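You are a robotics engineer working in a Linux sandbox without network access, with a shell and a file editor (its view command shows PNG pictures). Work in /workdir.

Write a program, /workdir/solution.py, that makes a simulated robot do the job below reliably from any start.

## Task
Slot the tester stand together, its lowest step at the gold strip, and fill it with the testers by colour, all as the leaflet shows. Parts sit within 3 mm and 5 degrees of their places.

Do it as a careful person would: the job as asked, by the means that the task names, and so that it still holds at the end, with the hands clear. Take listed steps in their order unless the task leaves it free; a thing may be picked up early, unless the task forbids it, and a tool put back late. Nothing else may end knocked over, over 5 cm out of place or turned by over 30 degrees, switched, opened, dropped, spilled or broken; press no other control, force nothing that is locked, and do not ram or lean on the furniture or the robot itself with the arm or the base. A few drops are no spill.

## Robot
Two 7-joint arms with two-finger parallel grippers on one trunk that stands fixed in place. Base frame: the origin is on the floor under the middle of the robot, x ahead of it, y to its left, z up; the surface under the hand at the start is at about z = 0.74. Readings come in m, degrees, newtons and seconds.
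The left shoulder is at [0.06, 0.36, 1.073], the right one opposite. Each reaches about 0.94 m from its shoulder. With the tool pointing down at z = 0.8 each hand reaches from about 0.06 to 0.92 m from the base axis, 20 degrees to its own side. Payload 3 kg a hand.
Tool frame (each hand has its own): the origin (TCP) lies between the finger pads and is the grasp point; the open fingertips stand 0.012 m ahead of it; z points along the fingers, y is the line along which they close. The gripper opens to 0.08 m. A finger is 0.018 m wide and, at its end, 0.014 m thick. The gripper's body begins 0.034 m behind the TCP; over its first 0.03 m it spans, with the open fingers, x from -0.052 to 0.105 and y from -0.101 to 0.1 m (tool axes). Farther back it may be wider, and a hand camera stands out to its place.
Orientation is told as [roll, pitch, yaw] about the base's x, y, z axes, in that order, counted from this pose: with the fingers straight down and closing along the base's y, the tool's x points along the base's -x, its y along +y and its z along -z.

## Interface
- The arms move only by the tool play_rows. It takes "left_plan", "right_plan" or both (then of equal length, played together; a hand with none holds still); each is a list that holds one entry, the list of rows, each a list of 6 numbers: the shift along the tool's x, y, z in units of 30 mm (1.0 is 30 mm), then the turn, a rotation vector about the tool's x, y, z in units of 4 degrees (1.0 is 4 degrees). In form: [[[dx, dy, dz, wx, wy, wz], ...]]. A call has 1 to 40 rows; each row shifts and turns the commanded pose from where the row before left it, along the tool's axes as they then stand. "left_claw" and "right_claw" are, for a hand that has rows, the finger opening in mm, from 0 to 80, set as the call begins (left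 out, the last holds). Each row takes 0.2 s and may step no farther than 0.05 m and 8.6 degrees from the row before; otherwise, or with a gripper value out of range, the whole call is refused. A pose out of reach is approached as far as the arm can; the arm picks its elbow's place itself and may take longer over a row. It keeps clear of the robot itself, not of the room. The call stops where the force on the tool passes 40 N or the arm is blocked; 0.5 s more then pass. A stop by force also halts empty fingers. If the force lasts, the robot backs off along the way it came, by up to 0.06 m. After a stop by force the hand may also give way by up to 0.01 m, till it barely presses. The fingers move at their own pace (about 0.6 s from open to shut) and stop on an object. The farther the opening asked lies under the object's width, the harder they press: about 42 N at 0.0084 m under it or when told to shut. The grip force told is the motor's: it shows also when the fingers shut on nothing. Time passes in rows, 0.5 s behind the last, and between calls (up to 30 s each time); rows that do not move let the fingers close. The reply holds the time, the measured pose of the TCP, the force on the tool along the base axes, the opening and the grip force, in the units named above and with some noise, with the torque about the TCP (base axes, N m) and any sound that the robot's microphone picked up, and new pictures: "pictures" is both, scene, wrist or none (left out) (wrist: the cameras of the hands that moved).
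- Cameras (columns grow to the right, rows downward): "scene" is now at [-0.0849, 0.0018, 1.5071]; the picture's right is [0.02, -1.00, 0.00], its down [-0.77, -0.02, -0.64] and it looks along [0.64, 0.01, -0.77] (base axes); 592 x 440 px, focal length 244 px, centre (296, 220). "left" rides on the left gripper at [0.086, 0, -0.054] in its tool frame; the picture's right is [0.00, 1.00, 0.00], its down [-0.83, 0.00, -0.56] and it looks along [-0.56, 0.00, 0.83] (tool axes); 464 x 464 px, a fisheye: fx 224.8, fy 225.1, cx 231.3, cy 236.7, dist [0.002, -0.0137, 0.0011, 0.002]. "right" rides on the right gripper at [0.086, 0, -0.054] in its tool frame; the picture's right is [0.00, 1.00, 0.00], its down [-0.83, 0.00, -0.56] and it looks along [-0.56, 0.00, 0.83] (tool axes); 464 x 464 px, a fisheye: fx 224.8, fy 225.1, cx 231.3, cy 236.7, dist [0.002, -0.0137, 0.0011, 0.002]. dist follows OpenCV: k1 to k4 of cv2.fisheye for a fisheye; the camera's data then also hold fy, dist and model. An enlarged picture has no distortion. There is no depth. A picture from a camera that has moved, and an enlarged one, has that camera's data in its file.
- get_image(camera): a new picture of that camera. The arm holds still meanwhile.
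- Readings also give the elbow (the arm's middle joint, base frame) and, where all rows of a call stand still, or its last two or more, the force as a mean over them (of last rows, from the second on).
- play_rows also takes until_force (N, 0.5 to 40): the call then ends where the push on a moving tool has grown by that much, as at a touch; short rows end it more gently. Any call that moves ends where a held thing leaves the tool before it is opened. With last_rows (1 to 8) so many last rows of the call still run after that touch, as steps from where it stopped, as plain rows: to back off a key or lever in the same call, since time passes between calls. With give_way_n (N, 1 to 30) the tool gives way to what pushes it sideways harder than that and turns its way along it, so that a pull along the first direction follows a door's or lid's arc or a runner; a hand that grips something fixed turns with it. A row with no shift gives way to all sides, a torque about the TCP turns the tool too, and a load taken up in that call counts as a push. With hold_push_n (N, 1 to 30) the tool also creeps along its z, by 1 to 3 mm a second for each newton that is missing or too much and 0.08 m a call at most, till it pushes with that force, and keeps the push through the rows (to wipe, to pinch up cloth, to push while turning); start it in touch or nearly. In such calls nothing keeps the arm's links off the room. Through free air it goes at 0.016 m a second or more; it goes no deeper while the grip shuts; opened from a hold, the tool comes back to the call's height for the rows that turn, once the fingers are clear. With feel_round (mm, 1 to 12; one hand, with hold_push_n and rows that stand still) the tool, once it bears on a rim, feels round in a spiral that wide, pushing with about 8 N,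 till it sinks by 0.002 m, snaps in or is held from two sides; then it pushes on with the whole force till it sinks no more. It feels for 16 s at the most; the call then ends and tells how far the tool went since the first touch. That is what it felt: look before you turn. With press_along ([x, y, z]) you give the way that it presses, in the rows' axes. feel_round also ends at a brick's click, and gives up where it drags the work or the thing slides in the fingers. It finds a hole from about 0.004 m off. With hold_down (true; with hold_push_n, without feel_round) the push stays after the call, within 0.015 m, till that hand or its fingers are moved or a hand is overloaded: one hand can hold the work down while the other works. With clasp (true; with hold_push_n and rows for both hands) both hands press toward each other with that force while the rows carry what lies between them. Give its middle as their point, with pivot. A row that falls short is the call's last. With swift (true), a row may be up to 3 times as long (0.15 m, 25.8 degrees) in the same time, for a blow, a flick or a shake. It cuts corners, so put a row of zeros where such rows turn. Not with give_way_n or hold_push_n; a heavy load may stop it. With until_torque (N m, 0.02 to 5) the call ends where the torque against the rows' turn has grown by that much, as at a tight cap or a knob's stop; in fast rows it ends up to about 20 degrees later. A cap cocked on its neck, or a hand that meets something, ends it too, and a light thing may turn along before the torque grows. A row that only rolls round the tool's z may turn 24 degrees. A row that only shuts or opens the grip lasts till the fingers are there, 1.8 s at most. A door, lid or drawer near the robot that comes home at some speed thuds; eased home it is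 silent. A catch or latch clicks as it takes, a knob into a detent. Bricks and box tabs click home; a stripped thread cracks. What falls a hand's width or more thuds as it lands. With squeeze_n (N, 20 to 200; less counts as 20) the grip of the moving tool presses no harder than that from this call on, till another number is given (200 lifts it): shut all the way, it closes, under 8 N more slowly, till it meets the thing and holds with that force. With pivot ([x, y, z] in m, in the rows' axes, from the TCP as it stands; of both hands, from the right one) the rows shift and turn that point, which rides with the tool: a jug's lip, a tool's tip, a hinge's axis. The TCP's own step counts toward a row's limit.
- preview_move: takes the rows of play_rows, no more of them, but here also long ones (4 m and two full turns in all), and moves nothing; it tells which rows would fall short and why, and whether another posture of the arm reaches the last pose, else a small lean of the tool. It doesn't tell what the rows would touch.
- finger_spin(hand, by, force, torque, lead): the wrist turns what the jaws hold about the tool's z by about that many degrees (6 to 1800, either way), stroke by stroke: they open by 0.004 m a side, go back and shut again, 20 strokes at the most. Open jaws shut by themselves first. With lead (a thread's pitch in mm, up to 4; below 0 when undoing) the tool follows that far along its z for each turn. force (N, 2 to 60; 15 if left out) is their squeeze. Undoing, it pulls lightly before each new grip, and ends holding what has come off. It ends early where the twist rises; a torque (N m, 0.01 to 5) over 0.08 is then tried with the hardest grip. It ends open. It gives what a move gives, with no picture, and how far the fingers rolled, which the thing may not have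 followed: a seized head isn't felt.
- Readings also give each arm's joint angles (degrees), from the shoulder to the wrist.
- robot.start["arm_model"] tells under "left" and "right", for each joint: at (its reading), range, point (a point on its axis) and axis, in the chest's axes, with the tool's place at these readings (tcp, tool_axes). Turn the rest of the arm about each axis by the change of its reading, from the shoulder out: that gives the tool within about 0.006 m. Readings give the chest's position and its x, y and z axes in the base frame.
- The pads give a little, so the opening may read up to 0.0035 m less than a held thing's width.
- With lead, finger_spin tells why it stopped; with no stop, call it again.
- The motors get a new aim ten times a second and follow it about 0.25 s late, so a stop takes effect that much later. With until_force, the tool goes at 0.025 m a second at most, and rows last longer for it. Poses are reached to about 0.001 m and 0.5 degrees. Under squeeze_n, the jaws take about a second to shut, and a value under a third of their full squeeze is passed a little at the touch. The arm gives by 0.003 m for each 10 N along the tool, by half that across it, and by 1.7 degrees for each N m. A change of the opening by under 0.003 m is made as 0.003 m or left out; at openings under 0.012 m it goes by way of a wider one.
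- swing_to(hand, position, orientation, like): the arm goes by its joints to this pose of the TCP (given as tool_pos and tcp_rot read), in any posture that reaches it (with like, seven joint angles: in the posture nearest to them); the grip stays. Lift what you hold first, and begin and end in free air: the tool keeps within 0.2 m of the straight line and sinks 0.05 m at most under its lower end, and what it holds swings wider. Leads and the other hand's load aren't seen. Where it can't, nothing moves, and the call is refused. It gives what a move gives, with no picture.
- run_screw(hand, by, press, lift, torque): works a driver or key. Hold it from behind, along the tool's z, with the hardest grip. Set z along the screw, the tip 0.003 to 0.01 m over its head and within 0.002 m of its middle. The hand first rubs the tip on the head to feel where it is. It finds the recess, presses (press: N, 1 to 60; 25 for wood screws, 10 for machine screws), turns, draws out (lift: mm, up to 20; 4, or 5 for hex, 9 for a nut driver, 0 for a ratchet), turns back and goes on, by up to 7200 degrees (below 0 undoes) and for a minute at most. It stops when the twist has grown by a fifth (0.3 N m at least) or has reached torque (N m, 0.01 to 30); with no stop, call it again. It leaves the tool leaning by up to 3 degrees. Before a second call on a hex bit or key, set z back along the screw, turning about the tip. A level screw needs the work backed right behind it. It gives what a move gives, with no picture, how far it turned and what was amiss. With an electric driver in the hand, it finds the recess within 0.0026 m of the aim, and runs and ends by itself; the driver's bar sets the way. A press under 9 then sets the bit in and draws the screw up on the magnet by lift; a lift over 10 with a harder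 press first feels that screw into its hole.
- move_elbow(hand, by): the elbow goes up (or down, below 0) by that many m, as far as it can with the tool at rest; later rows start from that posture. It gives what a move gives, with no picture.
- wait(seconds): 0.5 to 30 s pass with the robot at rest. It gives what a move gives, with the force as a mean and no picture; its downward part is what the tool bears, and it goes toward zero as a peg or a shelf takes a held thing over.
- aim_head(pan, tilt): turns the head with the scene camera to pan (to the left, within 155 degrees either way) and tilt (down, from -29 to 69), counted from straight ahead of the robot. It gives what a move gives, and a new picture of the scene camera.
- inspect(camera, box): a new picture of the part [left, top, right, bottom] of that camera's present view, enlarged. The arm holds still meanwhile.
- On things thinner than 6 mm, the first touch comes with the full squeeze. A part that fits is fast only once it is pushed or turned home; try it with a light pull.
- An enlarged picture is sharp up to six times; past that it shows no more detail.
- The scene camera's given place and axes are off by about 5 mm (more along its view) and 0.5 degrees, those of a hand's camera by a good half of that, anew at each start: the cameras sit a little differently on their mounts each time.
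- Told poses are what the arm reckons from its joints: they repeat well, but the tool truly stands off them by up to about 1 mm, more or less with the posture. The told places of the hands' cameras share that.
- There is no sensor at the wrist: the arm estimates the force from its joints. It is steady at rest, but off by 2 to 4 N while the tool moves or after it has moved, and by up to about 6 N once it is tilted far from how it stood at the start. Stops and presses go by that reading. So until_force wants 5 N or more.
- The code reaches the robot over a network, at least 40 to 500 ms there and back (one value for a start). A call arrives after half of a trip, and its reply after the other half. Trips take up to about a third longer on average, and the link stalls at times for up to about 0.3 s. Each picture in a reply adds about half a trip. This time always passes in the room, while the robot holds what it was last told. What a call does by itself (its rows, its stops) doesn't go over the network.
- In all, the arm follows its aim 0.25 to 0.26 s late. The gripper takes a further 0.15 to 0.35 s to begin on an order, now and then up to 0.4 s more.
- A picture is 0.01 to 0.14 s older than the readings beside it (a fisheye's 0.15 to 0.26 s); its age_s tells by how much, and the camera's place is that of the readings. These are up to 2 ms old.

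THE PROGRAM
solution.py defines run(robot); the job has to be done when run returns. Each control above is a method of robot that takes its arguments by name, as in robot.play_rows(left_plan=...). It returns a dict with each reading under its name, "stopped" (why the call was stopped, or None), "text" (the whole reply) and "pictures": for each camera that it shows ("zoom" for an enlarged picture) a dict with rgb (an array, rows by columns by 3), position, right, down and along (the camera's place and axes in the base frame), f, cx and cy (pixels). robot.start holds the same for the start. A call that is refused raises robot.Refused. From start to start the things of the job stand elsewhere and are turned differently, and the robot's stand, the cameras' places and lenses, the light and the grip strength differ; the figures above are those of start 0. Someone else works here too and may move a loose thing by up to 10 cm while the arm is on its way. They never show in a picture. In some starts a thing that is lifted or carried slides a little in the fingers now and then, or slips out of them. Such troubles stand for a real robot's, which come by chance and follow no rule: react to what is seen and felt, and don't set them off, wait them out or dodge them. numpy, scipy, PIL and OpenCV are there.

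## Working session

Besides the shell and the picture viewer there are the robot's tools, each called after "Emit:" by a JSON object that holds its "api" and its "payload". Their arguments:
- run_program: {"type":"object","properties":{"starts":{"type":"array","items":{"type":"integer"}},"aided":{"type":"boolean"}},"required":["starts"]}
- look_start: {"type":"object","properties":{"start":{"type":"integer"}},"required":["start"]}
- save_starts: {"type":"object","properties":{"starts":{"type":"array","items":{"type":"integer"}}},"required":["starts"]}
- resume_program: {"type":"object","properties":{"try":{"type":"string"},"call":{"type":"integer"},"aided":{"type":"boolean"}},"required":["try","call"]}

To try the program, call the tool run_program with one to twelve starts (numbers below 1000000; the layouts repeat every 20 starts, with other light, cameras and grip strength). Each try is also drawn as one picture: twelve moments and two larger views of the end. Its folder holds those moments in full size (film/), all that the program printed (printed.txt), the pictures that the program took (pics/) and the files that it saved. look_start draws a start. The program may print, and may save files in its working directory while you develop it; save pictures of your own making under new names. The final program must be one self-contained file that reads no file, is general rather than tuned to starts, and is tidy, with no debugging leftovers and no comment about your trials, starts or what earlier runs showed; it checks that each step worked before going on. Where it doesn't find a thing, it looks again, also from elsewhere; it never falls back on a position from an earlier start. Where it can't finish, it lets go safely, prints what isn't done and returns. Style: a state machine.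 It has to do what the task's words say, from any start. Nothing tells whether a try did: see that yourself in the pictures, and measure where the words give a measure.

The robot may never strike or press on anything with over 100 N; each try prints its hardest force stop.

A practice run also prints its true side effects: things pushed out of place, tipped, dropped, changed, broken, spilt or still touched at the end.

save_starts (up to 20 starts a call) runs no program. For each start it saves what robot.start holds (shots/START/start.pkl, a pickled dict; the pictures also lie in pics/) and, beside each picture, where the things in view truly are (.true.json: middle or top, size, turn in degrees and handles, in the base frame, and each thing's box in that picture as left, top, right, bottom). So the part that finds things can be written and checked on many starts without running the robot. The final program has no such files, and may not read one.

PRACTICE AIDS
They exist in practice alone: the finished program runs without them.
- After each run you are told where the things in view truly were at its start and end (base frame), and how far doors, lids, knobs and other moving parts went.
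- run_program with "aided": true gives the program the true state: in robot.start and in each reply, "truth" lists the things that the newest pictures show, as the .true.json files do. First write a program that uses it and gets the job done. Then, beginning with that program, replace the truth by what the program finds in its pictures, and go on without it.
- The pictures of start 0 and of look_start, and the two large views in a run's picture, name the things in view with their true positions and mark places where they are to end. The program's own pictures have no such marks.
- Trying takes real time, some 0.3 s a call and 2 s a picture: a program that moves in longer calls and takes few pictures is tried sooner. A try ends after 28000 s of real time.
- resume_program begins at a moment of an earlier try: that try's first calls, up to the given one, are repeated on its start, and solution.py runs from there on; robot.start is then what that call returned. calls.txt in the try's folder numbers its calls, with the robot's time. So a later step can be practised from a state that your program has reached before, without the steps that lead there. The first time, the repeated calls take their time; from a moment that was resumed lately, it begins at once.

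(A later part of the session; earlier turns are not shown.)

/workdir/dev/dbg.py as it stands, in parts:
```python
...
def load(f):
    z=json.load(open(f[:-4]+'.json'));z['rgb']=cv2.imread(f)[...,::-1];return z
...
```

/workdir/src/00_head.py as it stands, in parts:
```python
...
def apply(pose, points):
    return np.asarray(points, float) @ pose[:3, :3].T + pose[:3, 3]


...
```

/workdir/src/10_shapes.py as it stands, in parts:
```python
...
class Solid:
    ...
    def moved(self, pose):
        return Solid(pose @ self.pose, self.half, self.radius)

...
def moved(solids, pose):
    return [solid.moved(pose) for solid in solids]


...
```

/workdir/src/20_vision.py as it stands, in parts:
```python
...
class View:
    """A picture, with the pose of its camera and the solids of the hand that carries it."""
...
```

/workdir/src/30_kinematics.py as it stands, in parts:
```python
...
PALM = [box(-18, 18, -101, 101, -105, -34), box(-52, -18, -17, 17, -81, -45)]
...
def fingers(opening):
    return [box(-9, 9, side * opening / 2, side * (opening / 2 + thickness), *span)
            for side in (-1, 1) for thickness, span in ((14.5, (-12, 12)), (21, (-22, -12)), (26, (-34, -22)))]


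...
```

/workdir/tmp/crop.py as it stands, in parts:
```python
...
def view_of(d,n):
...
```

```bash
cd /workdir; cat src/50_world.py src/60_planning.py
```

```text
# ---------------------------------------------------------------------------------------------------
# The things of the job, and where they are
# ---------------------------------------------------------------------------------------------------

# The leaflet's steps from the top one down, each from left to right as seen from the gold strip.
LEAFLET_ROWS = (
    ("spray", SPRAY, BOTTLE_POCKETS, ("pink", "purple", "teal", "black")),
    ("dropper", DROPPER, BOTTLE_POCKETS, ("brown", "red", "orange", "blue")),
    ("pot", POT, POT_POCKETS, ("white", "yellow", "green")),
)
TESTER_MATERIALS = {"black": "black sign", "brown": "brown walnut"}
POCKET_FLOOR = 3


@dataclass
class Grip:
    tool: np.ndarray  # the tool's pose in the thing's frame
    width: float      # the gap between the fingers when they hold it
    opening: float    # the gap while they go round it
    cost: float = 0.0

    @property
    def release(self):
        return self.width + 8


@dataclass(eq=False)
class Thing:
    name: str
    shape: Shape
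    looks: Looks = None
    grips: list = ()
    turns: tuple = (0,)       # turns about its upright axis that leave it the same
    seat: np.ndarray = None   # its place on the plinth
    depth: float = 0.0        # how far it slides down into that place
    supports: tuple = ()      # the things that take it there
    entry: tuple = ()         # poses, counted from the seat, by which it goes in
    parent: object = None     # the plinth, the rack or the arm that bears it; None on the table
    local: np.ndarray = None  # its pose on the parent; None while it is not found
    failures: int = 0

    @property
    def pose(self):
        return self.local if self.parent is None else self.parent.pose @ self.local

    @property
    def is_round(self):
        return isinstance(self.shape, Turned)

    def set(self, pose, parent=None):
        self.parent, self.local = parent, pose if parent is None else inverse(parent.pose) @ pose

    def forget(self):
        self.parent = self.local = None

    def miss(self, pose, goal):
        """How far the thing at pose is from the goal, at its worst point."""
        points = np.array([(0, 0, 0), (0, 0, self.shape.stack[-1][2] / 2)]) if self.is_round else self.shape.skin
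        return float(np.linalg.norm(apply(pose, points) - apply(goal, points), axis=1).max())


def corner_first(along, height, tilt):
    """A cheek tipped over the front corner of its tenon."""
    return shift(along - 80, 0, height - 14) @ turn(y=-tilt) @ shift(80, 0, 14)


def make_parts(plinth):
    """The stand's parts, in the order in which they go on."""
    cheek_grips = [Grip(tool_pose((24, 0, 76), 0, 20), 9, 26), Grip(tool_pose((24, 0, 76), 0, 30), 9, 26, 0.3),
                   Grip(tool_pose((24, 0, 76), 180, -24), 9, 26, 1.0)]
    # The corner dips into the slot and slides up to its end; then the rest of the tenon is sure to fit.
    entry = (corner_first(4, 20, 4), corner_first(4, 8, 4), corner_first(-1.2, 8, 4), corner_first(-1.2, 7, 0))
    cheeks = tuple(Thing(f"{side} cheek", CHEEK, None, cheek_grips, (0,), shift(x, 5) @ turn(z=90), 14, (plinth,), entry)
                   for side, x in (("left", -CHEEK_X), ("right", CHEEK_X)))
    brace_grips = [Grip(tool_pose((-50, 0, 33), 0, lean), 6, 24, abs(lean) / 50) for lean in (0, 12, -10)]
    brace = Thing("cross brace", BRACE, None, brace_grips, (0, 180), shift(0, 10, 12), 40, cheeks)
    sign_grips = [Grip(tool_pose((-55, 0, 98), 0, 20), 6, 24)]
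    sign = Thing("header sign", SIGN, None, sign_grips, (0, 180), shift(0, 92, 99), 36, cheeks)
    shelves = []
    for name, (middle, height) in zip(("pot shelf", "middle shelf", "top shelf"), STEPS):
        shape, webs = (POT_SHELF, (-32, 32)) if name == "pot shelf" else (BOTTLE_SHELF, (0, -50, 50))
        grips = [Grip(tool_pose((x, 0, 16.5), 90), 26.5, 35, abs(x) / 100) for x in webs]
        shelves.append(Thing(name, shape, shelf_looks(shape), grips, (0, 180), shift(0, middle + 5, height), 12, cheeks))
    return [*cheeks, brace, *shelves, sign]


def make_testers(shelves):
    """The testers, in the order in which they go in."""
    testers = []
    for (kind, shape, pockets, colours), shelf in zip(LEAFLET_ROWS, shelves[::-1]):
        height, width = (31, 39.5) if shape is POT else (69.5, 18.5)
        grips = [Grip(tool_pose((0, 0, height), 0, lean), width, width + 13, abs(lean - 20) / 40) for lean in (20, 28, 10, 0)]
        for x, colour in zip(pockets, colours):
            testers.append(Thing(f"{colour} {kind}", shape, tester_looks(shape, TESTER_MATERIALS.get(colour, colour)), grips,
                                 tuple(range(0, 360, 15)), shelf.seat @ shift(x, 0, POCKET_FLOOR), 12 - POCKET_FLOOR, (shelf,)))
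    return testers


class World:
    """What is known of the table, kept up to date from the pictures."""

    def __init__(self):
        self.plinth = Thing("plinth", PLINTH, PLINTH_LOOKS)
        self.rack = Thing("rack", RACK, RACK_LOOKS)
        self.leaflet = Thing("leaflet", LEAFLET, LEAFLET_LOOKS)
        self.parts = make_parts(self.plinth)
        self.cheeks, self.brace, self.shelves, self.sign = self.parts[:2], self.parts[2], self.parts[3:6], self.parts[6]
        self.testers = make_testers(self.shelves)
        self.things = [self.plinth, self.rack, self.leaflet] + self.parts + self.testers
        self.table = None  # the outline of the table's top

    def children(self, parent):
        return [thing for thing in self.things if thing.parent is parent and thing.local is not None]

    def missing(self):
        return [thing for thing in self.things if thing.local is None]

    def waiting(self):
        return [thing for thing in self.parts + self.testers if thing.parent is not self.plinth]

    def loose_testers(self):
        return [thing for thing in self.children(None) if thing.is_round]

    def solids(self, without=()):
        return [solid for thing in self.things if thing.local is not None and thing not in without
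                for solid in moved(thing.shape.solids, thing.pose)]

    def on_table(self, points, margin):
        return all(cv2.pointPolygonTest(self.table, (float(x), float(y)), True) > margin for x, y, *_ in points)

    def fit_group(self, members, root, views, prior, jumps=2):
        """Measure the pose of root by the edges of members, which are root itself or things that it bears."""
        shape = Shape()
        for member in members:
            shape.add(member.shape, inverse(root.pose) @ member.pose)
        return fit_pose(shape, views, root.pose, prior, self.solids(members), jumps=jumps)

    def measure(self, thing, views, within=5.0):
        """Measure a thing that stands on the table, with all that it bears."""
        if thing.is_round:
            return fit_pose(thing.shape, views, thing.pose, (within, within, 0, 0, 0, 0), self.solids([thing]))
        members = [thing] + [child for child in self.children(thing) if not child.is_round]
        return self.fit_group(members, thing, views, (within, within, 0, 0, 0, 0.4 * within))

    def find(self, thing, views, area=TABLE_AREA):
        """Look for a thing on the table; tells whether it was found."""
        if thing.looks is None:
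            return thing.local is not None
        found = thing.looks.find(views, self.solids([thing] + self.children(thing)), area)
        if thing in self.shelves:
            found = [(merit, pose) for merit, pose in found if shelf_kind(views, pose) is thing.shape]
        if not found or found[0][0] < 0.3:
            return False
        thing.set(found[0][1])
        if thing is self.rack:
            for part, (_, slot) in zip([*self.cheeks, self.brace, self.sign], RACK_SLOTS):
                if part.local is None:
                    part.parent, part.local = thing, slot
        return True

    def track(self, thing, view):
        """Follow a thing that stands on the table in a new picture; tells whether the picture shows it."""
        fit = self.measure(thing, [view])
        if fit.count < 25:
            return False
        blockers = self.solids([thing] + self.children(thing))
        if fit.quality > 0.5 and (not thing.is_round or thing.looks.score([view], fit.pose, blockers) > 0.3):
            thing.set(fit.pose)
            return True
        x, y = thing.pose[:2, 3]
        return self.find(thing, [view], (x - 130, x + 130, y - 130, y + 130))

    def track_around(self, point, view, target):
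        """Follow the target and what stands near the point; tells whether the picture shows the target."""
        shown = target is None or self.track(target, view)
        for thing in self.children(None):
            if thing not in (target, self.leaflet) and np.linalg.norm(thing.pose[:2, 3] - point[:2]) < 200:
                self.track(thing, view)
        return shown

# ---------------------------------------------------------------------------------------------------
# Planning: which arm, which grip, which way
# ---------------------------------------------------------------------------------------------------

LEAST_ROOM = 5.0    # degrees to a joint's end
LEAST_GAP = 3.0     # between the hand and what it must not touch
RULED_OUT = -99.0
SEAT_TURNS = {0: 0.0, 12: 0.15, -12: 0.15, 24: 0.4, -24: 0.4}  # a tester goes in with the camera toward the gold strip


def spread(points, poses):
    return points @ poses[:, :3, :3].transpose(0, 2, 1) + poses[:, None, :3, 3]


@dataclass
class Plan:
    """One thing's way: the arm takes it, turned by turn, with the grip, and sets it at the goal."""
    thing: Thing
    arm: Arm
    grip: Grip
    turn: float
    goal: np.ndarray = None  # on the plinth if seating, else in the base frame
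    seating: bool = False

    @property
    def pick(self):
        return self.thing.pose @ turn(z=self.turn) @ self.grip.tool


class Planner:
    def __init__(self, world, arms):
        self.world, self.arms = world, arms

    def held(self):
        return [thing for arm in self.arms for thing in self.world.children(arm)]

    def room(self, arm, poses):
        """The joints' room at each pose and on the way down to it, and the postures there."""
        poses = np.array(poses)
        joints, room = arm.chain.solve(np.concatenate([poses, raised(poses, 120)]))
        return room.reshape(2, -1).min(0), joints[:len(poses)]

    def rate(self, arm, poses, opening, solids):
        """How well the arm can work at each pose, from 0 to 2; far below 0 where it can't."""
        room, joints = self.room(arm, poses)
        merits, reached = np.full(len(room), RULED_OUT), room > LEAST_ROOM
        if reached.any():
            skins = spread(hand_skin(opening), np.array(poses)[reached])
            gaps = np.minimum(clearance(skins, solids), skins[..., 2].min(1) - TABLE_Z + 12)
            gaps = np.minimum(gaps, clearance(arm.chain.limbs(joints[reached]), solids) - Chain.LIMB_RADIUS)
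            merit = np.minimum(room[reached], 30) / 30 + np.minimum(gaps, 15) / 15
            merits[reached] = np.where(gaps > LEAST_GAP, merit, RULED_OUT)
        return merits

    def seat_goals(self, thing):
        """The poses on the plinth in which a thing may be seated, with their costs."""
        if thing.is_round:
            return [(thing.seat @ turn(z=90 + yaw), cost) for yaw, cost in SEAT_TURNS.items()]
        return [(thing.seat @ turn(z=yaw), yaw / 600) for yaw in thing.turns]

    def plan(self, thing, arms, goals, seating=False, ignoring=()):
        """The best plan that brings a thing to one of the goals, or None."""
        solids = self.world.solids([thing, *ignoring, *self.held()])
        base = self.world.plinth.pose if seating else np.eye(4)
        best, best_merit = None, RULED_OUT / 2
        for arm in arms:
            for grip in thing.grips:
                picks = [thing.pose @ turn(z=yaw) @ grip.tool for yaw in thing.turns]
                takes = self.rate(arm, picks, grip.opening, solids) - [angle_between(arm.aim, pick) / 500 for pick in picks]
                puts = np.zeros(1)
                if goals and takes.max() > RULED_OUT / 2:
                    puts = self.rate(arm, [base @ goal @ grip.tool for goal, _ in goals], grip.release, solids)
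                    puts -= [cost for _, cost in goals]
                merit = takes.max() + puts.max() - grip.cost - distance(arm.aim, picks[0]) / 3000
                if merit > best_merit:
                    goal = goals[puts.argmax()][0] if goals else None
                    best, best_merit = Plan(thing, arm, grip, thing.turns[takes.argmax()], goal, seating), merit
        return best

    def plan_seating(self, thing, arms, ignoring=()):
        return self.plan(thing, arms, self.seat_goals(thing), True, ignoring)

    def plan_held(self, thing, goals, seating):
        """The best way to set a thing at one of the goals as it sits in the fingers, or None."""
        arm, grip = thing.parent, thing.grips[0]
        base = self.world.plinth.pose if seating else np.eye(4)
        poses = [base @ goal @ inverse(thing.local) for goal, _ in goals]
        merits = self.rate(arm, poses, grip.release, self.world.solids(self.held())) - [cost for _, cost in goals]
        return Plan(thing, arm, grip, 0, goals[merits.argmax()][0], seating) if merits.max() > RULED_OUT / 2 else None

    def is_clear(self, plan):
        return self.rate(plan.arm, [plan.pick], plan.grip.opening, self.world.solids([plan.thing]))[0] > RULED_OUT

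    def hand_space(self, plan):
        """Points on the hand where the plan takes and seats its thing."""
        poses = np.array([plan.pick, self.world.plinth.pose @ plan.goal @ plan.grip.tool])
        return spread(hand_skin(plan.grip.opening), poses).reshape(-1, 3)

    def seating_room(self, thing, arm, bases):
        """The joints' room for seating a thing with the arm, at each pose of the plinth."""
        goals, grips = [goal for goal, _ in self.seat_goals(thing)], thing.grips
        if thing.is_round:
            goals, grips = goals[:1], grips[:1]
        elif thing.local is not None and thing.parent not in self.arms:
            grips = [grip for grip in grips
                     if self.room(arm, [thing.pose @ turn(z=yaw) @ grip.tool for yaw in thing.turns])[0].max() > LEAST_ROOM]
        if not grips:
            return np.full(len(bases), RULED_OUT)
        poses = [base @ goal @ grip.tool for base in bases for goal in goals for grip in grips]
        return self.room(arm, poses)[0].reshape(len(bases), -1).max(1)

    def spare_goals(self, thing, keep_clear=()):
        """Free places on the table from where an arm can seat the thing later, with their costs."""
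        world = self.world
        solids = world.solids([thing])
        spots = [shift(*spot, TABLE_Z) for spot in grid(np.arange(320, 720, 25), np.arange(-450, 451, 25))]
        footprint = thing.shape.skin[::6] * (1, 1, 0) + (0, 0, 15)
        skins = spread(footprint, np.array(spots))
        gaps = clearance(skins, solids)
        if len(keep_clear):
            gaps = np.minimum(gaps, cKDTree(keep_clear[:, :2]).query(skins[..., :2])[0].min(1))
        takers = [arm for arm in self.arms if self.seating_room(thing, arm, [world.plinth.pose])[0] > LEAST_ROOM] or self.arms
        costs = [min(distance(spot, frame(arm.chain.shoulder)) for arm in takers) for spot in spots]
        costs = np.maximum(np.array(costs) - 700, 0) / 50 - np.minimum(gaps, 70) / 40
        costs += [distance(spot, thing.pose) / 800 for spot in spots]
        best = [i for i in np.argsort(costs) if gaps[i] > 22 and world.on_table(skins[i, ::4], 20)][:40]
        return [(spots[i] @ turn(z=yaw), costs[i]) for i in best for yaw in ((0, 90, 180, 270) if thing.is_round else (0, 180))]

    def plinth_way(self, goal):
        """Points that the plinth covers on its way to a pose."""
        start = self.world.plinth.pose
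        poses = [shift(*(share * (goal - start)[:3, 3])) @ start for share in np.linspace(0, 1, 8)]
        return spread(slab(-135, 135, -112, 112, -14, 15), np.array(poses)).reshape(-1, 3)

    def workplace(self):
        """The nearest pose to which the plinth can be drawn so that all the seats are in reach; None if it is there."""
        world = self.world
        fixed = world.solids([world.plinth, *world.children(world.plinth), *world.testers])
        offsets = sorted(grid(np.arange(-300, 101, 20), np.arange(-160, 161, 20)), key=np.linalg.norm)
        bases = [shift(*offset) @ world.plinth.pose for offset in offsets]
        least = min(12.0, clearance(self.plinth_way(bases[0]), fixed) - 2)
        bases = bases[:1] + [base for base in bases[1:] if world.on_table(apply(base, border(135, 112, 0)[::5]), 5)
                             and clearance(self.plinth_way(base), fixed) > least]
        best, best_room = None, RULED_OUT
        for batch in [bases[:1]] + [bases[k:k + 25] for k in range(1, len(bases), 25)]:
            rooms = np.min([np.max([self.seating_room(thing, arm, batch) for arm in self.arms], 0)
                            for thing in world.waiting()], 0)
            for base, room in zip(batch, rooms):
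                if room > best_room + 1:
                    best, best_room = base, room
                if room > (LEAST_ROOM + 4 if base is bases[0] else LEAST_ROOM + 12):
                    return None if base is bases[0] else base
        return None if best is bases[0] else best

    def plan_drag(self, goal, arms):
        """The arm and the tool's pose for drawing the plinth to a pose with the fingertips, or None."""
        world = self.world
        way = shift(*(goal - world.plinth.pose)[:3, 3])
        points = grid(range(-60, 61, 30), range(-60, 61, 30), [12])
        poses = np.array([world.plinth.pose @ tool_pose(point, yaw) for point in points for yaw in (0, 90, 180, 270)])
        costs = np.repeat(np.linalg.norm(points[:, :2], axis=1), 4) / 100
        solids = world.solids([world.plinth])
        merits = np.array([self.rate(arm, poses, 80, solids) + self.rate(arm, way @ poses, 80, solids) - costs for arm in arms])
        arm, pose = np.unravel_index(merits.argmax(), merits.shape)
        return (arms[arm], poses[pose]) if merits.max() > RULED_OUT / 2 else None

    def viewpoint(self, arm, point, yaw, height):
        """A pose within reach from which the hand's camera, turned by yaw from the arm's bearing, sees the point."""
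        way = np.array(point[:2]) - arm.chain.shoulder[:2]
        yaw = np.degrees(np.arctan2(way[1], way[0])) + yaw * (1 if arm.side == "right" else -1)
        spots = [point[:2] - unit(way) * back for back in range(0, 400, 20)]
        poses = [tool_pose((*spot, TABLE_Z + height), yaw, -10) @ shift(x=-25) for spot in spots]
        return poses[int(np.argmax(np.minimum(self.rate(arm, poses, 80, self.world.solids()), 1.4)))]

    def route(self, arm, goal):
        """The lowest clear way over to the goal: the pose to rise to, and the (pose, posture) of each swing."""
        held = self.world.children(arm)
        skin = np.concatenate([hand_skin(round(arm.gap))[::3]] + [apply(thing.local, thing.shape.skin) for thing in held])
        solids = self.world.solids(held)
        for other in self.arms:
            if other is not arm:
                solids += moved(fingers(other.gap) + PALM + CAMERA_AND_WRIST, other.pose)
        shares = np.linspace(0, 1, 25)
        margins = 18 + 17 * np.minimum(1, 5 * np.minimum(shares, 1 - shares))
        for height in range(int(min(arm.aim[2, 3], goal[2, 3])), 1250, 25):
            start, end = (raised(pose, max(0, height - pose[2, 3])) for pose in (arm.aim, goal))
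            first, last = arm.chain.solve([start], arm.joints)[0][0], arm.chain.solve([end])[0][0]
            joints = first + shares[:, None] * (last - first)
            tools = arm.chain.forward(joints)[0]
            skins = spread(skin, tools)
            gaps = np.minimum(clearance(skins, solids), skins[..., 2].min(1) - TABLE_Z)
            gaps = np.minimum(gaps, clearance(arm.chain.limbs(joints), solids) - Chain.LIMB_RADIUS + 10)
            if (gaps > margins).all():
                break
        line = start[:3, 3] + shares[:, None] * (end[:3, 3] - start[:3, 3])
        strays = np.linalg.norm(tools[:, :3, 3] - line, axis=1).max() > 150
        sinks = tools[:, 2, 3].min() < min(start[2, 3], end[2, 3]) - 35
        return start, [(tools[12], joints[12])] * int(strays or sinks) + [(end, last)]
```

```bash
cd /workdir; cat src/70_job.py; cat dev/log.py dev/resume.sh dev/sum.sh dev/build.sh
```

```text
# ---------------------------------------------------------------------------------------------------
# The job
# ---------------------------------------------------------------------------------------------------

MOST_FAILURES = 8   # for one thing
MOST_STEPS = 120    # for the whole job
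DRAG_PUSH = 22      # N on the plinth while it is drawn over the table
SEARCH_SPOTS = ((400, -480), (400, 480), (640, -520), (640, 520), (400, -170), (400, 170), (720, -170), (720, 170))
RETRY_SHIFTS = ((0, 0), (0, 0), (1.2, 0), (-1.2, 0), (0, 1.0), (0, -1.0), (2.2, 0), (-2.2, 0))  # along the tool's x and y


class Job:
    """A state machine: each state is a method that returns the next one."""

    def __init__(self, robot):
        self.link = Link(robot)
        self.left, self.right = self.arms = [Arm(self.link, side) for side in ("left", "right")]
        self.world = World()
        self.planner = Planner(self.world, self.arms)
        self.scene_correction = np.eye(4)
        self.plan = None
        self.workplace = None  # where the plinth is to be drawn
        self.steps = 0

    def run(self):
        state = self.survey
        while state:
            try:
                state = state()
            except (Stopped, self.link.robot.Refused):
                state = self.recover

    # -- States -------------------------------------------------------------------------------------

    def survey(self):
        """Find the things from the head, and set all three cameras right against the plinth."""
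        world = self.world
        scene = self.scene_views()
        for thing in (world.plinth, world.rack, world.leaflet):
            world.find(thing, scene)
        if world.plinth.local is None and not self.look_for([world.plinth]):
            return self.finish
        for arm in self.arms:
            self.calibrate(arm)
        self.scene_correction, _ = fit_camera([scene], world.plinth.pose, (5, 5, 7, 0.5, 0.5, 0.5), 0.3, world.solids([world.plinth]))
        world.table = table_outline(scene)
        for thing in world.things[1:]:
            world.find(thing, scene)
        self.look_for(world.missing(), from_head=False)
        self.workplace = self.planner.workplace()
        return self.choose

    def choose(self):
        """Plan the next step."""
        world, planner = self.world, self.planner
        waiting = world.waiting()
        self.steps += 1
        if not waiting:
            return self.finish
        thing, sign = waiting[0], world.sign
        if thing.failures >= MOST_FAILURES or self.steps > MOST_STEPS:
            return self.finish
        free = [arm for arm in self.arms if not world.children(arm)]
        for held in waiting:
            if held.parent in self.arms and (held is thing or held is not sign):
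                return self.choose_for_held(held, held is thing and self.workplace is None)
        if thing.local is None:
            return self.search
        if self.workplace is not None:
            way = planner.plinth_way(self.workplace)
            blockers = self.testers_near(way, 12)
            return self.set_aside(blockers[0], free, way) if blockers else self.draw_plinth
        if thing is world.brace and sign.parent is world.rack:
            self.plan = planner.plan(sign, free, [])
            return self.take if self.plan else self.failed(thing)
        self.plan = planner.plan_seating(thing, free)
        if self.plan:
            return self.take
        others = [tester for tester in world.loose_testers() if tester is not thing]
        self.plan = planner.plan_seating(thing, self.arms, others)
        if self.plan and self.plan.arm not in free:
            return self.hand_over
        if self.plan:
            space = planner.hand_space(self.plan)
            return self.set_aside(self.testers_near(space, LEAST_GAP + 1)[0], free, space)
        thing.failures += 1
        if not thing.is_round or max(planner.seating_room(thing, arm, [world.plinth.pose])[0] for arm in free) < LEAST_ROOM:
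            self.workplace = planner.workplace()
            return self.choose
        return self.set_aside(thing, free)

    def choose_for_held(self, thing, seating):
        """Plan where a thing that is in the fingers goes."""
        planner = self.planner
        self.plan = planner.plan_held(thing, planner.seat_goals(thing), True) if seating else None
        if not self.plan and thing is self.world.sign:
            thing.failures += 1
            return self.hand_over
        self.plan = self.plan or planner.plan_held(thing, planner.spare_goals(thing), False)
        return self.put if self.plan else self.finish

    def set_aside(self, thing, arms, keep_clear=()):
        """Plan to stand a tester elsewhere on the table: out of the way, or within the other arm's reach."""
        self.plan = self.planner.plan(thing, arms, self.planner.spare_goals(thing, keep_clear))
        return self.take if self.plan else self.failed(self.world.waiting()[0])

    def failed(self, thing):
        thing.failures += 1
        return self.choose

    def search(self):
        """Look all over the table for the next thing."""
        thing = self.world.waiting()[0]
        if not self.look_for([thing]):
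            thing.failures += MOST_FAILURES // 2
        return self.choose

    def draw_plinth(self):
        """Draw the plinth over the table with the fingertips, to where all its seats are in reach."""
        world = self.world
        drag = self.planner.plan_drag(self.workplace, [arm for arm in self.arms if not world.children(arm)])
        if not drag:
            self.workplace = None
            return self.choose
        arm, touch = drag
        on_plinth = inverse(world.plinth.pose) @ touch
        self.park(self.other(arm))
        self.travel(arm, raised(touch, 110))
        view = arm.look(raised(touch, 110), opening=80)
        if world.track_around(self.workplace[:3, 3], view, world.plinth) and distance(world.plinth.pose @ on_plinth, touch) < 10:
            touch, way = world.plinth.pose @ on_plinth, shift(*(self.workplace - world.plinth.pose)[:3, 3])
            arm.glide(raised(touch, 15), step=25)
            arm.glide(raised(touch, -5), until_force=8)
            arm.press(DRAG_PUSH)
            arm.glide(way @ arm.aim, step=8, hold_push_n=DRAG_PUSH)
            world.plinth.set(shift(*(arm.pose - touch)[:2, 3]) @ world.plinth.pose)
            arm.glide(raised(arm.aim, 20), step=10)
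            world.track(world.plinth, arm.look(raised(arm.aim, 100)))
        self.workplace = self.planner.workplace()
        return self.choose

    def take(self):
        """Look at the thing from close above, grip it and lift it."""
        world, plan = self.world, self.plan
        arm, thing = plan.arm, plan.thing
        self.park(self.other(arm))
        hover = self.hover_over(plan)
        self.travel(arm, hover)
        view = arm.look(hover, opening=plan.grip.opening)
        if not world.track_around(hover[:3, 3], view, thing.parent or thing):
            if thing.parent is None:
                thing.forget()
            return self.failed(thing)
        if distance(self.hover_over(plan), hover) > 15 or not self.planner.is_clear(plan) or not self.grasp(plan):
            return self.failed(thing)
        arm.glide(raised(arm.aim, 25), step=10)
        return self.put if plan.goal is not None else self.choose

    def hand_over(self):
        """Pass the sign to the other hand."""
        sign = self.world.sign
        giver, taker = sign.parent, self.other(sign.parent)
        meeting = shift(470, 0, 960) @ turn(z=90 if giver is self.right else -90)
        self.park(taker)
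        self.travel(giver, meeting @ inverse(sign.local))
        self.measure_hold(giver, giver.look(meeting @ inverse(sign.local)))
        plan = Plan(sign, taker, sign.grips[0], 180)
        hover = self.hover_over(plan)
        self.travel(taker, hover @ shift(z=-60))
        view = taker.look(hover, opening=plan.grip.opening)
        hand = moved(fingers(giver.gap) + PALM, giver.pose)
        sign.set(fit_pose(SIGN, [view], sign.pose, (2, 2, 1.5, 0.3, 0.5, 0.5), hand).pose, giver)
        leaver = taker
        if self.grasp(plan):
            giver.set_fingers(plan.grip.opening + 10)
            leaver = giver
        leaver.glide(leaver.aim @ shift(z=-100))
        self.park(leaver)
        return self.choose if leaver is giver else self.failed(sign)

    def put(self):
        """Carry the thing over its goal, line it up by the camera, slide it down and let go."""
        world, plan = self.world, self.plan
        arm, thing = plan.arm, plan.thing
        self.park(self.other(arm))
        goal = expected = world.plinth.pose @ plan.goal if plan.seating else plan.goal
        self.travel(arm, raised(goal, thing.depth + 40) @ inverse(thing.local))
        for stage in range(2):
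            low = raised(goal, thing.depth + 14) @ inverse(thing.local)
            view = arm.look(*[raised(low, arm.aim[2, 3] - low[2, 3]), low][:2 * stage], step=30)
            if not self.measure_hold(arm, view):
                return self.failed(thing)
            goal = self.measure_goal(plan, view)
            if goal is None or distance(goal, expected) > 12:
                return self.failed(thing)
        if not self.slide_in(plan, goal):
            arm.glide(raised(arm.aim, thing.depth + 20), step=10)
            return self.failed(thing)
        arm.set_fingers(plan.grip.release)
        thing.set(world.plinth.pose @ plan.goal if plan.seating else goal, world.plinth if plan.seating else None)
        return self.check

    def check(self):
        """Back away and see whether the thing stands where it should."""
        world, plan = self.world, self.plan
        arm, thing = plan.arm, plan.thing
        view = arm.look(raised(arm.aim, 55), step=20)
        if plan.seating:
            world.track(world.plinth, view)
            fit_pose(thing.shape, [view], thing.pose, (2, 2, 3, 1, 1, 1), world.solids([thing]))
        return self.choose

    def recover(self):
        """After a stop or a refusal: see what the hands still hold, and start the step anew."""
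        self.steps += 5
        for arm in self.arms:
            arm.aim = arm.pose
            for thing in self.world.children(arm):
                if arm.gap < 2:
                    thing.forget()
        if self.steps > MOST_STEPS + 20:
            return self.report
        return self.survey if self.world.table is None and self.steps < MOST_STEPS else self.choose

    def finish(self):
        """Take the hands away."""
        for arm in self.arms:
            self.park(arm)
        return self.report

    def report(self):
        undone = [thing.name for thing in self.world.waiting()]
        print("Not done: " + ", ".join(undone) if undone else "The stand is built and filled.")

    # -- Moves --------------------------------------------------------------------------------------

    def other(self, arm):
        return self.right if arm is self.left else self.left

    def testers_near(self, points, gap):
        return [tester for tester in self.world.loose_testers()
                if clearance(points, moved(tester.shape.solids, tester.pose)) < gap]

    def travel(self, arm, goal):
        """Rise, and swing over to a pose at or above the goal."""
        if distance(arm.aim, goal) > 3 or angle_between(arm.aim, goal) > 2:
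            start, swings = self.planner.route(arm, goal)
            if distance(start, arm.aim) > 1:
                arm.glide(start)
            for pose, joints in swings:
                arm.swing(pose, joints)

    def park(self, arm):
        side = 1 if arm is self.left else -1
        if distance(arm.aim, shift(360, side * 600, 1130)) > 10:
            yaw = -side * 90 if self.world.children(arm) else 0
            self.travel(arm, tool_pose((360, side * 600, 1130), yaw, 20 * bool(yaw)))

    def hover_over(self, plan):
        """The pose over the grip at which the fingertips are well above the thing and any tester."""
        top = max(apply(plan.thing.pose, plan.thing.shape.skin)[:, 2].max() - 40 * (plan.thing.shape is CHEEK), TABLE_Z + 90)
        return raised(plan.pick, top + 30 - plan.pick[2, 3])

    def grasp(self, plan):
        """Go down from the hover and shut the fingers; tells whether they hold the thing."""
        arm, grip, hover = plan.arm, plan.grip, self.hover_over(plan)
        arm.glide(hover, raised(plan.pick, min(36, hover[2, 3] - plan.pick[2, 3])), step=25)
        arm.glide(plan.pick, until_force=10)
        if distance(arm.pose, plan.pick) < 4:
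            arm.set_fingers(0)
            if abs(arm.gap + 0.8 - grip.width) < 2.5:
                plan.thing.set(plan.thing.pose @ turn(z=plan.turn), arm)
                return True
            arm.set_fingers(grip.opening)
        arm.glide(hover)
        return False

    def slide_in(self, plan, goal):
        """Lower the held thing to its goal; tells whether it got there."""
        arm, thing = plan.arm, plan.thing
        aside = goal[:3, :3] @ inverse(thing.local)[:3, :2] @ RETRY_SHIFTS[thing.failures % len(RETRY_SHIFTS)]
        way = [*(thing.entry or [shift(z=thing.depth + 6)]), shift(z=-2.5)]
        way = [shift(*aside[:2]) @ goal @ pose @ inverse(thing.local) for pose in way]
        arm.glide(way[0], rest=1)
        arm.glide(*way[1:], until_force=9)
        if thing.is_round and arm.pose[2, 3] - way[-1][2, 3] > 6:
            arm.press(10, feel_round=3)
        if not plan.seating:
            return arm.pose[2, 3] - way[-1][2, 3] < 8
        view = arm.look()
        if not self.measure_hold(arm, view):
            return False
        goal = self.measure_goal(plan, view)
        return goal is not None and thing.miss(thing.pose, goal) < 3.5

    # -- Looks --------------------------------------------------------------------------------------

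    def scene_views(self):
        """Enlarged pictures of the table's left and right half, with the arms out of the way."""
        for arm in self.arms:
            self.park(arm)
        self.link.call("aim_head", pan=0, tilt=50)
        halves = [np.array([(200, y, TABLE_Z) for y in ys] + [(950, y, 900) for y in ys]) for ys in ((-20, 580), (-580, 20))]
        return [View(self.link.close_up(half), self.scene_correction) for half in halves]

    def look_at(self, arm, point, yaw, height):
        self.park(self.other(arm))
        self.travel(arm, self.planner.viewpoint(arm, point, yaw, height))
        return arm.look()

    def look_for(self, things, from_head=True):
        """Look from the head and then from place after place, till the things are found; tells whether they are."""
        for spot in [None] * from_head + list(SEARCH_SPOTS):
            if all(thing.local is not None for thing in things):
                break
            if spot is None:
                views = self.scene_views()
            else:
                arm = self.left if spot[1] > 0 else self.right
                views = [self.look_at(self.other(arm) if self.world.children(arm) else arm, spot, 0, 270)]
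            for thing in self.world.missing():
                self.world.find(thing, views)
        return all(thing.local is not None for thing in things)

    def calibrate(self, arm):
        """Set a hand's camera right by looking at the plinth from three sides."""
        plinth = self.world.plinth
        for height in (200, 230, 180):
            shots = [[self.look_at(arm, plinth.pose[:3, 3], yaw, height)] for yaw in (-40, 40, 120)]
            correction, fit = fit_camera(shots, plinth.pose, (4, 4, 4, 0.4, 0.4, 0.4), 8, self.world.solids([plinth]))
            if fit.quality > 0.85:
                arm.camera_correction = correction
                plinth.set(fit.pose)
                return
            self.world.find(plinth, shots[-1])

    def measure_hold(self, arm, view):
        """Measure how the thing sits in the fingers; tells whether it is there."""
        thing, = self.world.children(arm)
        if arm.gap < 2:
            thing.forget()
            return False
        still = fit_pose(thing.shape, [view], thing.pose, (1.2, 1, 1.2, 0.4, 0.5, 0.4), pivot=inverse(thing.local))
        slid = fit_pose(thing.shape, [view], thing.pose, (5, 1, 5, 0.6, 6, 0.6), pivot=inverse(thing.local))
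        fit = slid if slid.quality > still.quality + 0.08 else still
        thing.set(fit.pose, arm)
        return fit.quality > 0.3

    def measure_goal(self, plan, view):
        """The pose in which the thing is to be set down; None if the picture doesn't show the stand."""
        world = self.world
        if not plan.seating:
            return plan.goal
        if not world.track(world.plinth, view):
            return None
        fit = world.fit_group(plan.thing.supports, world.plinth, [view], (1.2, 1.2, 1.2, 0, 0, 0.3), jumps=1)
        return (fit.pose if fit.quality > 0.4 else world.plinth.pose) @ plan.goal


def run(robot):
    Job(robot).run()


# ===================== DEV LOGGING (not part of the final program) =====================
import time as _time, pickle as _pickle, traceback as _tb
_log=open('log.txt','w'); _J=[None]; _n=[0]; _fits=[]; _calls=[0]
np.set_printoptions(precision=1,suppress=True,linewidth=200)
def L(*a):
    t=_J[0].link.reply['time_s'] if _J[0] else 0
    print('%5.1f #%d'%(t,_calls[0]),*a,file=_log,flush=True)
def _six(p): return np.r_[p[:3,3],yaw_of(p)]
_NAMES={id(v):k for k,v in list(globals().items()) if isinstance(v,Shape)}
_fit_pose=fit_pose
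def fit_pose(shape,views,pose,prior,blockers=(),pivot=np.eye(4),jumps=2):
    f=_fit_pose(shape,views,pose,prior,blockers,pivot,jumps)
    if len(views)==1 and hasattr(views[0],'tag'):
        L('      fit',_NAMES.get(id(shape),'group%d'%len(shape.solids)),'pr',prior[0],'d',change_of(inverse(pose@pivot)@f.pose@pivot),'q %.2f'%f.quality,f.count)
        v=views[0]
        if not hasattr(v,'ov'): v.ov=cv2.resize((v.rgb[...,::-1]*255).astype(np.uint8),None,fx=2,fy=2,interpolation=cv2.INTER_CUBIC)
        P,_=shape.edges(apply(inverse(f.pose),v.eye)); P=apply(f.pose,P); ok=np.ones(len(P),bool)
        for s in list(blockers)+v.hand: ok&=~s.hides(v.eye,P+unit(v.eye-P),-0.2)
        for u in (v.pixels(P[ok])+0.5)*2-0.5:
            if 0<=u[0]<v.ov.shape[1]-1 and 0<=u[1]<v.ov.shape[0]-1: v.ov[int(u[1]+.5),int(u[0]+.5)]=(0,255,0) if f.quality>0.5 else (0,0,255)
        _dirty[v.tag]=v
    return f
_dirty={}
def _flush():
    for k,v in _dirty.items(): cv2.imwrite('ov_%03d.jpg'%k,v.ov,[1,88])
    _dirty.clear()
_look=Arm.look
def look(self,*a,**k):
    v=_look(self,*a,**k); v.tag=_calls[0]; L('   LOOK',self.side,v.tag); _snap(v); return v
Arm.look=look
def _snap(v):
    J=_J[0]; W=J.world
    st={'things':[(t.name,None if t.local is None else t.pose,getattr(t.parent,'name',getattr(t.parent,'side',None))) for t in W.things],
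        'corr':{a.side:a.camera_correction for a in J.arms},'scene':J.scene_correction,'tools':{a.side:(a.pose,a.gap,a.joints) for a in J.arms},
        'truth':J.link.reply.get('truth')}
    _pickle.dump(st,open('st_%03d.pkl'%_calls[0],'wb'))
_call=Link.call
def call(self,control,**a):
    _flush(); _calls[0]+=1
    try: r=_call(self,control,**a)
    except Exception as e: L('   REFUSED',control,e); raise
    side=a.get('hand') or ('left' if 'left_plan' in a else 'right')
    if control!='aim_head':
        opt={k:v for k,v in a.items() if k in('until_force','hold_push_n','feel_round','left_claw','right_claw')}
        extra=[l for l in r['text'].split('\n') if not l.startswith(('time_s','left_','right_','chest','head pan','stopped in')) and l.strip() and 'joints allow' not in l]
        L('   ',control[:5],side[0],len(a.get(side+'_plan',[[]])[0]),opt or '',np.array(r[side+'_tool_pos'])*1000,np.array(r[side+'_tcp_rot']),'F',np.array(r[side+'_contact_force']),'gap %.1f'%(r[side+'_finger_gap']*1000),('STOP '+r['stopped'].split('; the commanded')[0].split('): ')[-1][:90]) if r['stopped'] else '',' | '.join(extra)[:200])
    return r
Link.call=call
_close=Link.close_up
def close_up(self,p): _calls[0]+=1; return _close(self,p)
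Link.close_up=close_up
_find=World.find
def find(self,thing,views,area=TABLE_AREA):
    r=_find(self,thing,views,area)
    if thing.looks is not None: L('   find',thing.name,r,_six(thing.pose) if r else '','near' if area!=TABLE_AREA else '')
    return r
World.find=find
_slide=Job.slide_in
def slide_in(self,plan,goal):
    home=goal@inverse(plan.thing.local); _miss[0]=-1
    r=_slide(self,plan,goal); L('   SLIDE',plan.thing.name,plan.arm.side[0],r,'end-home',plan.arm.pose[:3,3]-home[:3,3],'miss %.1f'%_miss[0],'fails',plan.thing.failures); return r
_miss=[0]; _tmiss=Thing.miss
def miss(self,a,b): _miss[0]=_tmiss(self,a,b); return _miss[0]
Thing.miss=miss
Job.slide_in=slide_in
def _pname(p): return getattr(p,'name',getattr(p,'side',None))
def _save(J):
    st={'things':{t.name:(t.local,_pname(t.parent),t.failures) for t in J.world.things},'corr':[a.camera_correction for a in J.arms],
        'aim':[a.aim for a in J.arms],'scene':J.scene_correction,'table':J.world.table,'workplace':J.workplace,'calls':_calls[0],
        'start':{k:J.link.robot.start[k] for k in('arm_model','chest position','chest axes')}}
    _pickle.dump(st,open('job_%03d.pkl'%_calls[0],'wb'))
def _restore(robot,st):
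    robot.start.update(st['start']); J=Job(robot); P={_pname(x):x for x in J.world.things+J.arms}; P[None]=None
    for n,(l,p,f) in st['things'].items(): P[n].local,P[n].parent,P[n].failures=l,P[p],0
    for a,c,m in zip(J.arms,st['corr'],st['aim']): a.camera_correction,a.aim=c,m
    J.scene_correction,J.world.table,J.workplace=st['scene'],st['table'],st['workplace']; _calls[0]=st['calls']
    J.survey=J.choose
    return J
def _wrap(name):
    f=getattr(Job,name)
    def g(self,*a,**k):
        p=self.plan; t=_time.process_time()
        L('STATE',name,*((p.thing.name,p.arm.side,'turn',p.turn,'grip',[i for i,x in enumerate(p.thing.grips) if x is p.grip],'seating',p.seating) if p and name in('take','put') else [getattr(x,'name','') for x in a[:1]]))
        if name=='choose': _save(self)
        r=f(self,*a,**k); _flush()
        if name=='survey': L('workplace',None if self.workplace is None else _six(self.workplace))
        return r
    setattr(Job,name,g)
_fc=fit_camera
def fit_camera(*a):
    c,f=_fc(*a); L('   camera',change_of(c),_six(f.pose),'q %.2f'%f.quality); return c,f
for _s in ('recover','set_aside','look_for','report','survey','choose','take','put','check','hand_over','finish','failed','search','draw_plinth','review','press_home','lost','lay_down'):
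    if hasattr(Job,_s): _wrap(_s)
def run(robot):
    _J[0]=_restore(robot,_pickle.loads(RESUME)) if 'RESUME' in globals() else Job(robot)
    if 'dev_setup' in globals(): dev_setup(_J[0])
    try: _J[0].run()
    except BaseException: L(_tb.format_exc()); raise
    finally: _flush()
#!/bin/bash
# usage: resume.sh runs/NNN_startS CALL [extra dev files]  -> builds a solution.py that goes on from that 'choose'
cd /workdir; python3 -c "import sys;print('RESUME=%r'%open('$1/job_%03d.pkl'%$2,'rb').read())" > tmp/resume_state.py; shift; shift; dev/build.sh dev/log.py tmp/resume_state.py "$@"
#!/bin/bash
# summary of the logs of run NNN
for d in /workdir/runs/$1_*; do echo "== $(basename $d) $(tail -1 $d/log.txt | cut -c1-12)"; grep -E "${2:-SLIDE.*False|STATE (failed|recover|search|draw|set_aside)|REFUSED|Traceback|Error|False *(near)?$|heard|sound|thud}" $d/log.txt | cut -c1-${3:-170} | head -${4:-25}; done
#!/bin/bash
# usage: build.sh [extra dev files...]
cd /workdir; cat src/*.py "$@" > solution.py; python3 -c "import ast;ast.parse(open('solution.py').read())" && wc -l solution.py
```

```bash
cd /workdir; cat tmp/crop.py; cat dev/dbg.py; ls runs/013_start63 | head -30; ls runs/013_start63/pics | tail -8; python3 tmp/crop.py 013_start63:160:pink 013_start63:176:purple 013_start63:208:black 013_start63:224:brown 013_start63:248:red 012_start61:31:white
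```

```text
# rectified close views of held / standing testers
exec(open('/workdir/dev/dbg.py').read())
def view_of(d,n):
    S=pickle.load(open(f'{d}/st_{n:03d}.pkl','rb'))
    fs=glob.glob(f'{d}/pics/*_left.json')+glob.glob(f'{d}/pics/*_right.json')
    import os
    for side in('left','right'):
        tool=S['tools'][side][0]; eye=apply(tool,[86,0,-54])
        for f in sorted(fs):
            if side in os.path.basename(f) and np.linalg.norm(np.array(json.load(open(f))['position'])*1000-eye)<0.45 and S['tools'][side][0][2,3]<1125:
                return View(load(f[:-5]+'.png'),S['corr'][side],moved(fingers(S['tools'][side][1])+PALM,tool)),S,side
def rect(v,pose,k=7):
    e=apply(inverse(pose),v.eye); w=unit(np.array([-e[1],e[0],0]))
    g=grid(np.arange(100,-16,-1/k),np.arange(-24,24,1/k)); P=apply(pose,g[:,1:]*w+g[:,:1]*[0,0,1])
    im=(sample(v.rgb,v.pixels(P).reshape(116*k,48*k,2))[...,::-1]*255).astype(np.uint8).copy()
    return im,lambda p:(lambda r,n:(lambda q:np.c_[(q@w+24)*k,(100-q[:,2])*k])(e+r*(-(e@n)/(r@n))[:,None]))(p-e,np.cross(w,[0,0,1]))
if __name__=='__main__':
    ims=[]
    for a in sys.argv[1:]:
        d,n,name=a.split(':'); v,S,side=view_of('runs/'+d,int(n)); pose=[p for t,p,_ in S['things'] if t.startswith(name)][0]
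        shape=[s for k,s,_,c in LEAFLET_ROWS if name in c][0]
        f=fit_pose(shape,[v],pose,(1.5,1.5,0.01,0,0,0)) if pose[2,3]<742 else fit_pose(shape,[v],pose,(1,1,1,.3,.3,0)); pose=f.pose
        im,to=rect(v,pose); P,_=shape.edges(apply(inverse(pose),v.eye))
        for u in to(P): cv2.circle(im,(int(u[0]),int(u[1])),1,(0,255,0),-1)
        cv2.putText(im,'%.2f'%f.quality,(3,15),0,.5,(0,0,255)); ims.append(im)
    cv2.imwrite('tmp/m.jpg',np.hstack(ims))
import sys,glob,json,pickle
exec(''.join(open(f).read() for f in sorted(glob.glob('/workdir/src/*.py'))))
def load(f):
    z=json.load(open(f[:-4]+'.json'));z['rgb']=cv2.imread(f)[...,::-1];return z
def overlay(view,items,scale=2,blockers=(),im=None):
    if im is None: im=cv2.resize((view.rgb[...,::-1]*255).astype(np.uint8),None,fx=scale,fy=scale,interpolation=cv2.INTER_CUBIC)
    for shape,pose,col in items:
        P,_=shape.edges(apply(inverse(pose),view.eye)); P=apply(pose,P)
        ok=np.ones(len(P),bool)
        for s in list(blockers)+view.hand: ok&=~s.hides(view.eye,P+unit(view.eye-P),-0.2)
        for u in (view.pixels(P[ok])+0.5)*scale-0.5:
            if 0<=u[0]<im.shape[1]-1 and 0<=u[1]<im.shape[0]-1: im[int(u[1]+.5),int(u[0]+.5)]=col
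    return im
def tpose(t,dz):
    return shift(*(np.array(t['centre'])*1000+[0,0,dz]))@turn(z=t['yaw'])
def truth(s):
    T=json.load(open(f'/workdir/shots/{s%20}/pics/000_scene.true.json'))['things']
    N=['plinth','cheek1','cheek2','brace','sign','white','yellow','green','pshelf','brown','red','orange','blue','bshelf','pink','purple']
    dz={'plinth':13,'cheek1':-60.5,'cheek2':-60.5,'brace':-20,'sign':-55,'pshelf':-6,'bshelf':-6}
    out={n:tpose(t,dz.get(n,0)) for n,t in zip(N,T)}
    for n in out:
        if n not in dz: out[n][2,3]=740
    return out
calls.txt
film
film.png
job_019.pkl
job_037.pkl
job_053.pkl
job_060.pkl
job_078.pkl
job_094.pkl
job_110.pkl
job_117.pkl
job_118.pkl
job_132.pkl
job_141.pkl
job_150.pkl
job_166.pkl
job_182.pkl
job_198.pkl
job_214.pkl
job_230.pkl
job_239.pkl
job_254.pkl
job_262.pkl
job_271.pkl
job_280.pkl
job_289.pkl
job_298.pkl
job_307.pkl
job_315.pkl
log.txt
350_right.json
350_right.png
354_right.json
354_right.png
356_right.json
356_right.png
359_right.json
359_right.pngTraceback (most recent call last):
  File "/workdir/tmp/crop.py", line 20, in <module>
    d,n,name=a.split(':'); v,S,side=view_of('runs/'+d,int(n)); pose=[p for t,p,_ in S['things'] if t.startswith(name)][0]
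                           ^^^^^^^^
TypeError: cannot unpack non-iterable NoneType object
```

```bash
cd /workdir; ls runs/013_start63/pics | wc -l; ls runs/013_start63/pics | head -20 | tr '\n' ' '; ls runs/013_start63/st_* | wc -l; ls runs/013_start63/pics | grep png | tr '\n' ' '; sed -n 150,165p runs/013_start63/calls.txt | cut -c1-150; cat runs/013_start63/pics/359_right.json
```

```text
210
000_left.json 000_left.png 000_right.json 000_right.png 000_scene.json 000_scene.png 003_scene.json 003_scene.png 004_zoom.json 004_zoom.png 005_zoom.json 005_zoom.png 008_left.json 008_left.png 010_left.json 010_left.png 013_left.json 013_left.png 018_right.json 018_right.png 99
000_left.png 000_right.png 000_scene.png 003_scene.png 004_zoom.png 005_zoom.png 008_left.png 010_left.png 013_left.png 018_right.png 021_right.png 023_right.png 030_left.png 039_left.png 040_left.png 044_left.png 046_left.png 051_left.png 060_left.png 061_left.png 065_left.png 067_left.png 071_right.png 082_left.png 091_left.png 092_left.png 096_left.png 098_left.png 102_left.png 110_left.png 111_left.png 115_left.png 117_left.png 120_left.png 128_left.png 129_left.png 133_left.png 135_left.png 138_left.png 144_left.png 146_left.png 154_left.png 155_left.png 159_left.png 163_left.png 164_left.png 168_left.png 170_left.png 173_right.png 174_right.png 178_right.png 180_right.png 183_right.png 191_right.png 192_right.png 196_right.png 198_right.png 201_right.png 209_right.png 210_right.png 213_right.png 215_right.png 219_right.png 227_right.png 228_right.png 231_right.png 233_right.png 236_right.png 244_right.png 245_right.png 248_right.png 250_right.png 254_right.png 261_right.png 262_right.png 267_right.png 271_right.png 272_right.png 275_right.png 277_right.png 279_right.png 287_right.png 288_right.png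 292_right.png 297_right.png 298_right.png 301_right.png 305_right.png 306_right.png 311_right.png 315_right.png 316_right.png 321_right.png 325_right.png 326_right.png 331_right.png 335_right.png 336_right.png 340_right.png 345_right.png 346_right.png 350_right.png 354_right.png 356_right.png 359_right.png 150 271.6 s play_rows
151 273.4 s play_rows
152 276.7 s swing_to
153 278.5 s play_rows
154 280.0 s play_rows
155 282.0 s play_rows
156 283.1 s play_rows
157 284.3 s play_rows
158 286.4 s play_rows
159 291.5 s swing_to
160 292.5 s play_rows
161 295.1 s play_rows
162 296.5 s play_rows
163 297.9 s play_rows
164 298.9 s play_rows
165 301.0 s play_rows
{"position": [0.7124, -0.0076, 0.888], "right": [-0.3401, -0.9404, 0.0014], "down": [-0.333, 0.1219, 0.9351], "along": [-0.8794, 0.3175, -0.3546], "f": 224.8, "cx": 231.3, "cy": 236.7, "fy": 225.1, "dist": [0.002, -0.0137, 0.0011, 0.002], "model": "fisheye", "age_s": 0.239}
```

```bash
cd /workdir; python3 - <<'E'
s=open('tmp/crop.py').read()
a=s.index('def view_of'); b=s.index('def rect')
s=s[:a]+'''def view_of(d,n):
    import os
    S=pickle.load(open(f'{d}/st_{n:03d}.pkl','rb'))
    fs=sorted(f for f in glob.glob(f'{d}/pics/*_left.json')+glob.glob(f'{d}/pics/*_right.json') if not os.path.basename(f).startswith('000'))
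    sts=sorted(int(os.path.basename(f)[3:-4]) for f in glob.glob(f'{d}/st_*.pkl'))
    f=fs[len(fs)-len(sts)+sts.index(n)] if len(fs)!=len(sts) else fs[sts.index(n)]; side='left' if 'left' in os.path.basename(f) else 'right'
    tool=S['tools'][side][0]; eye=apply(tool,[86,0,-54]); e=np.linalg.norm(np.array(json.load(open(f))['position'])*1000-eye)
    assert e<2,(e,len(fs),len(sts))
    return View(load(f[:-5]+'.png'),S['corr'][side],moved(fingers(S['tools'][side][1])+PALM,tool)),S,side
'''+s[b:]
open('tmp/crop.py','w').write(s)
E
python3 tmp/crop.py 013_start63:160:pink 013_start63:176:purple 013_start63:208:black 013_start63:224:brown 013_start63:248:red 012_start61:31:white
```

```text
(no output)
```

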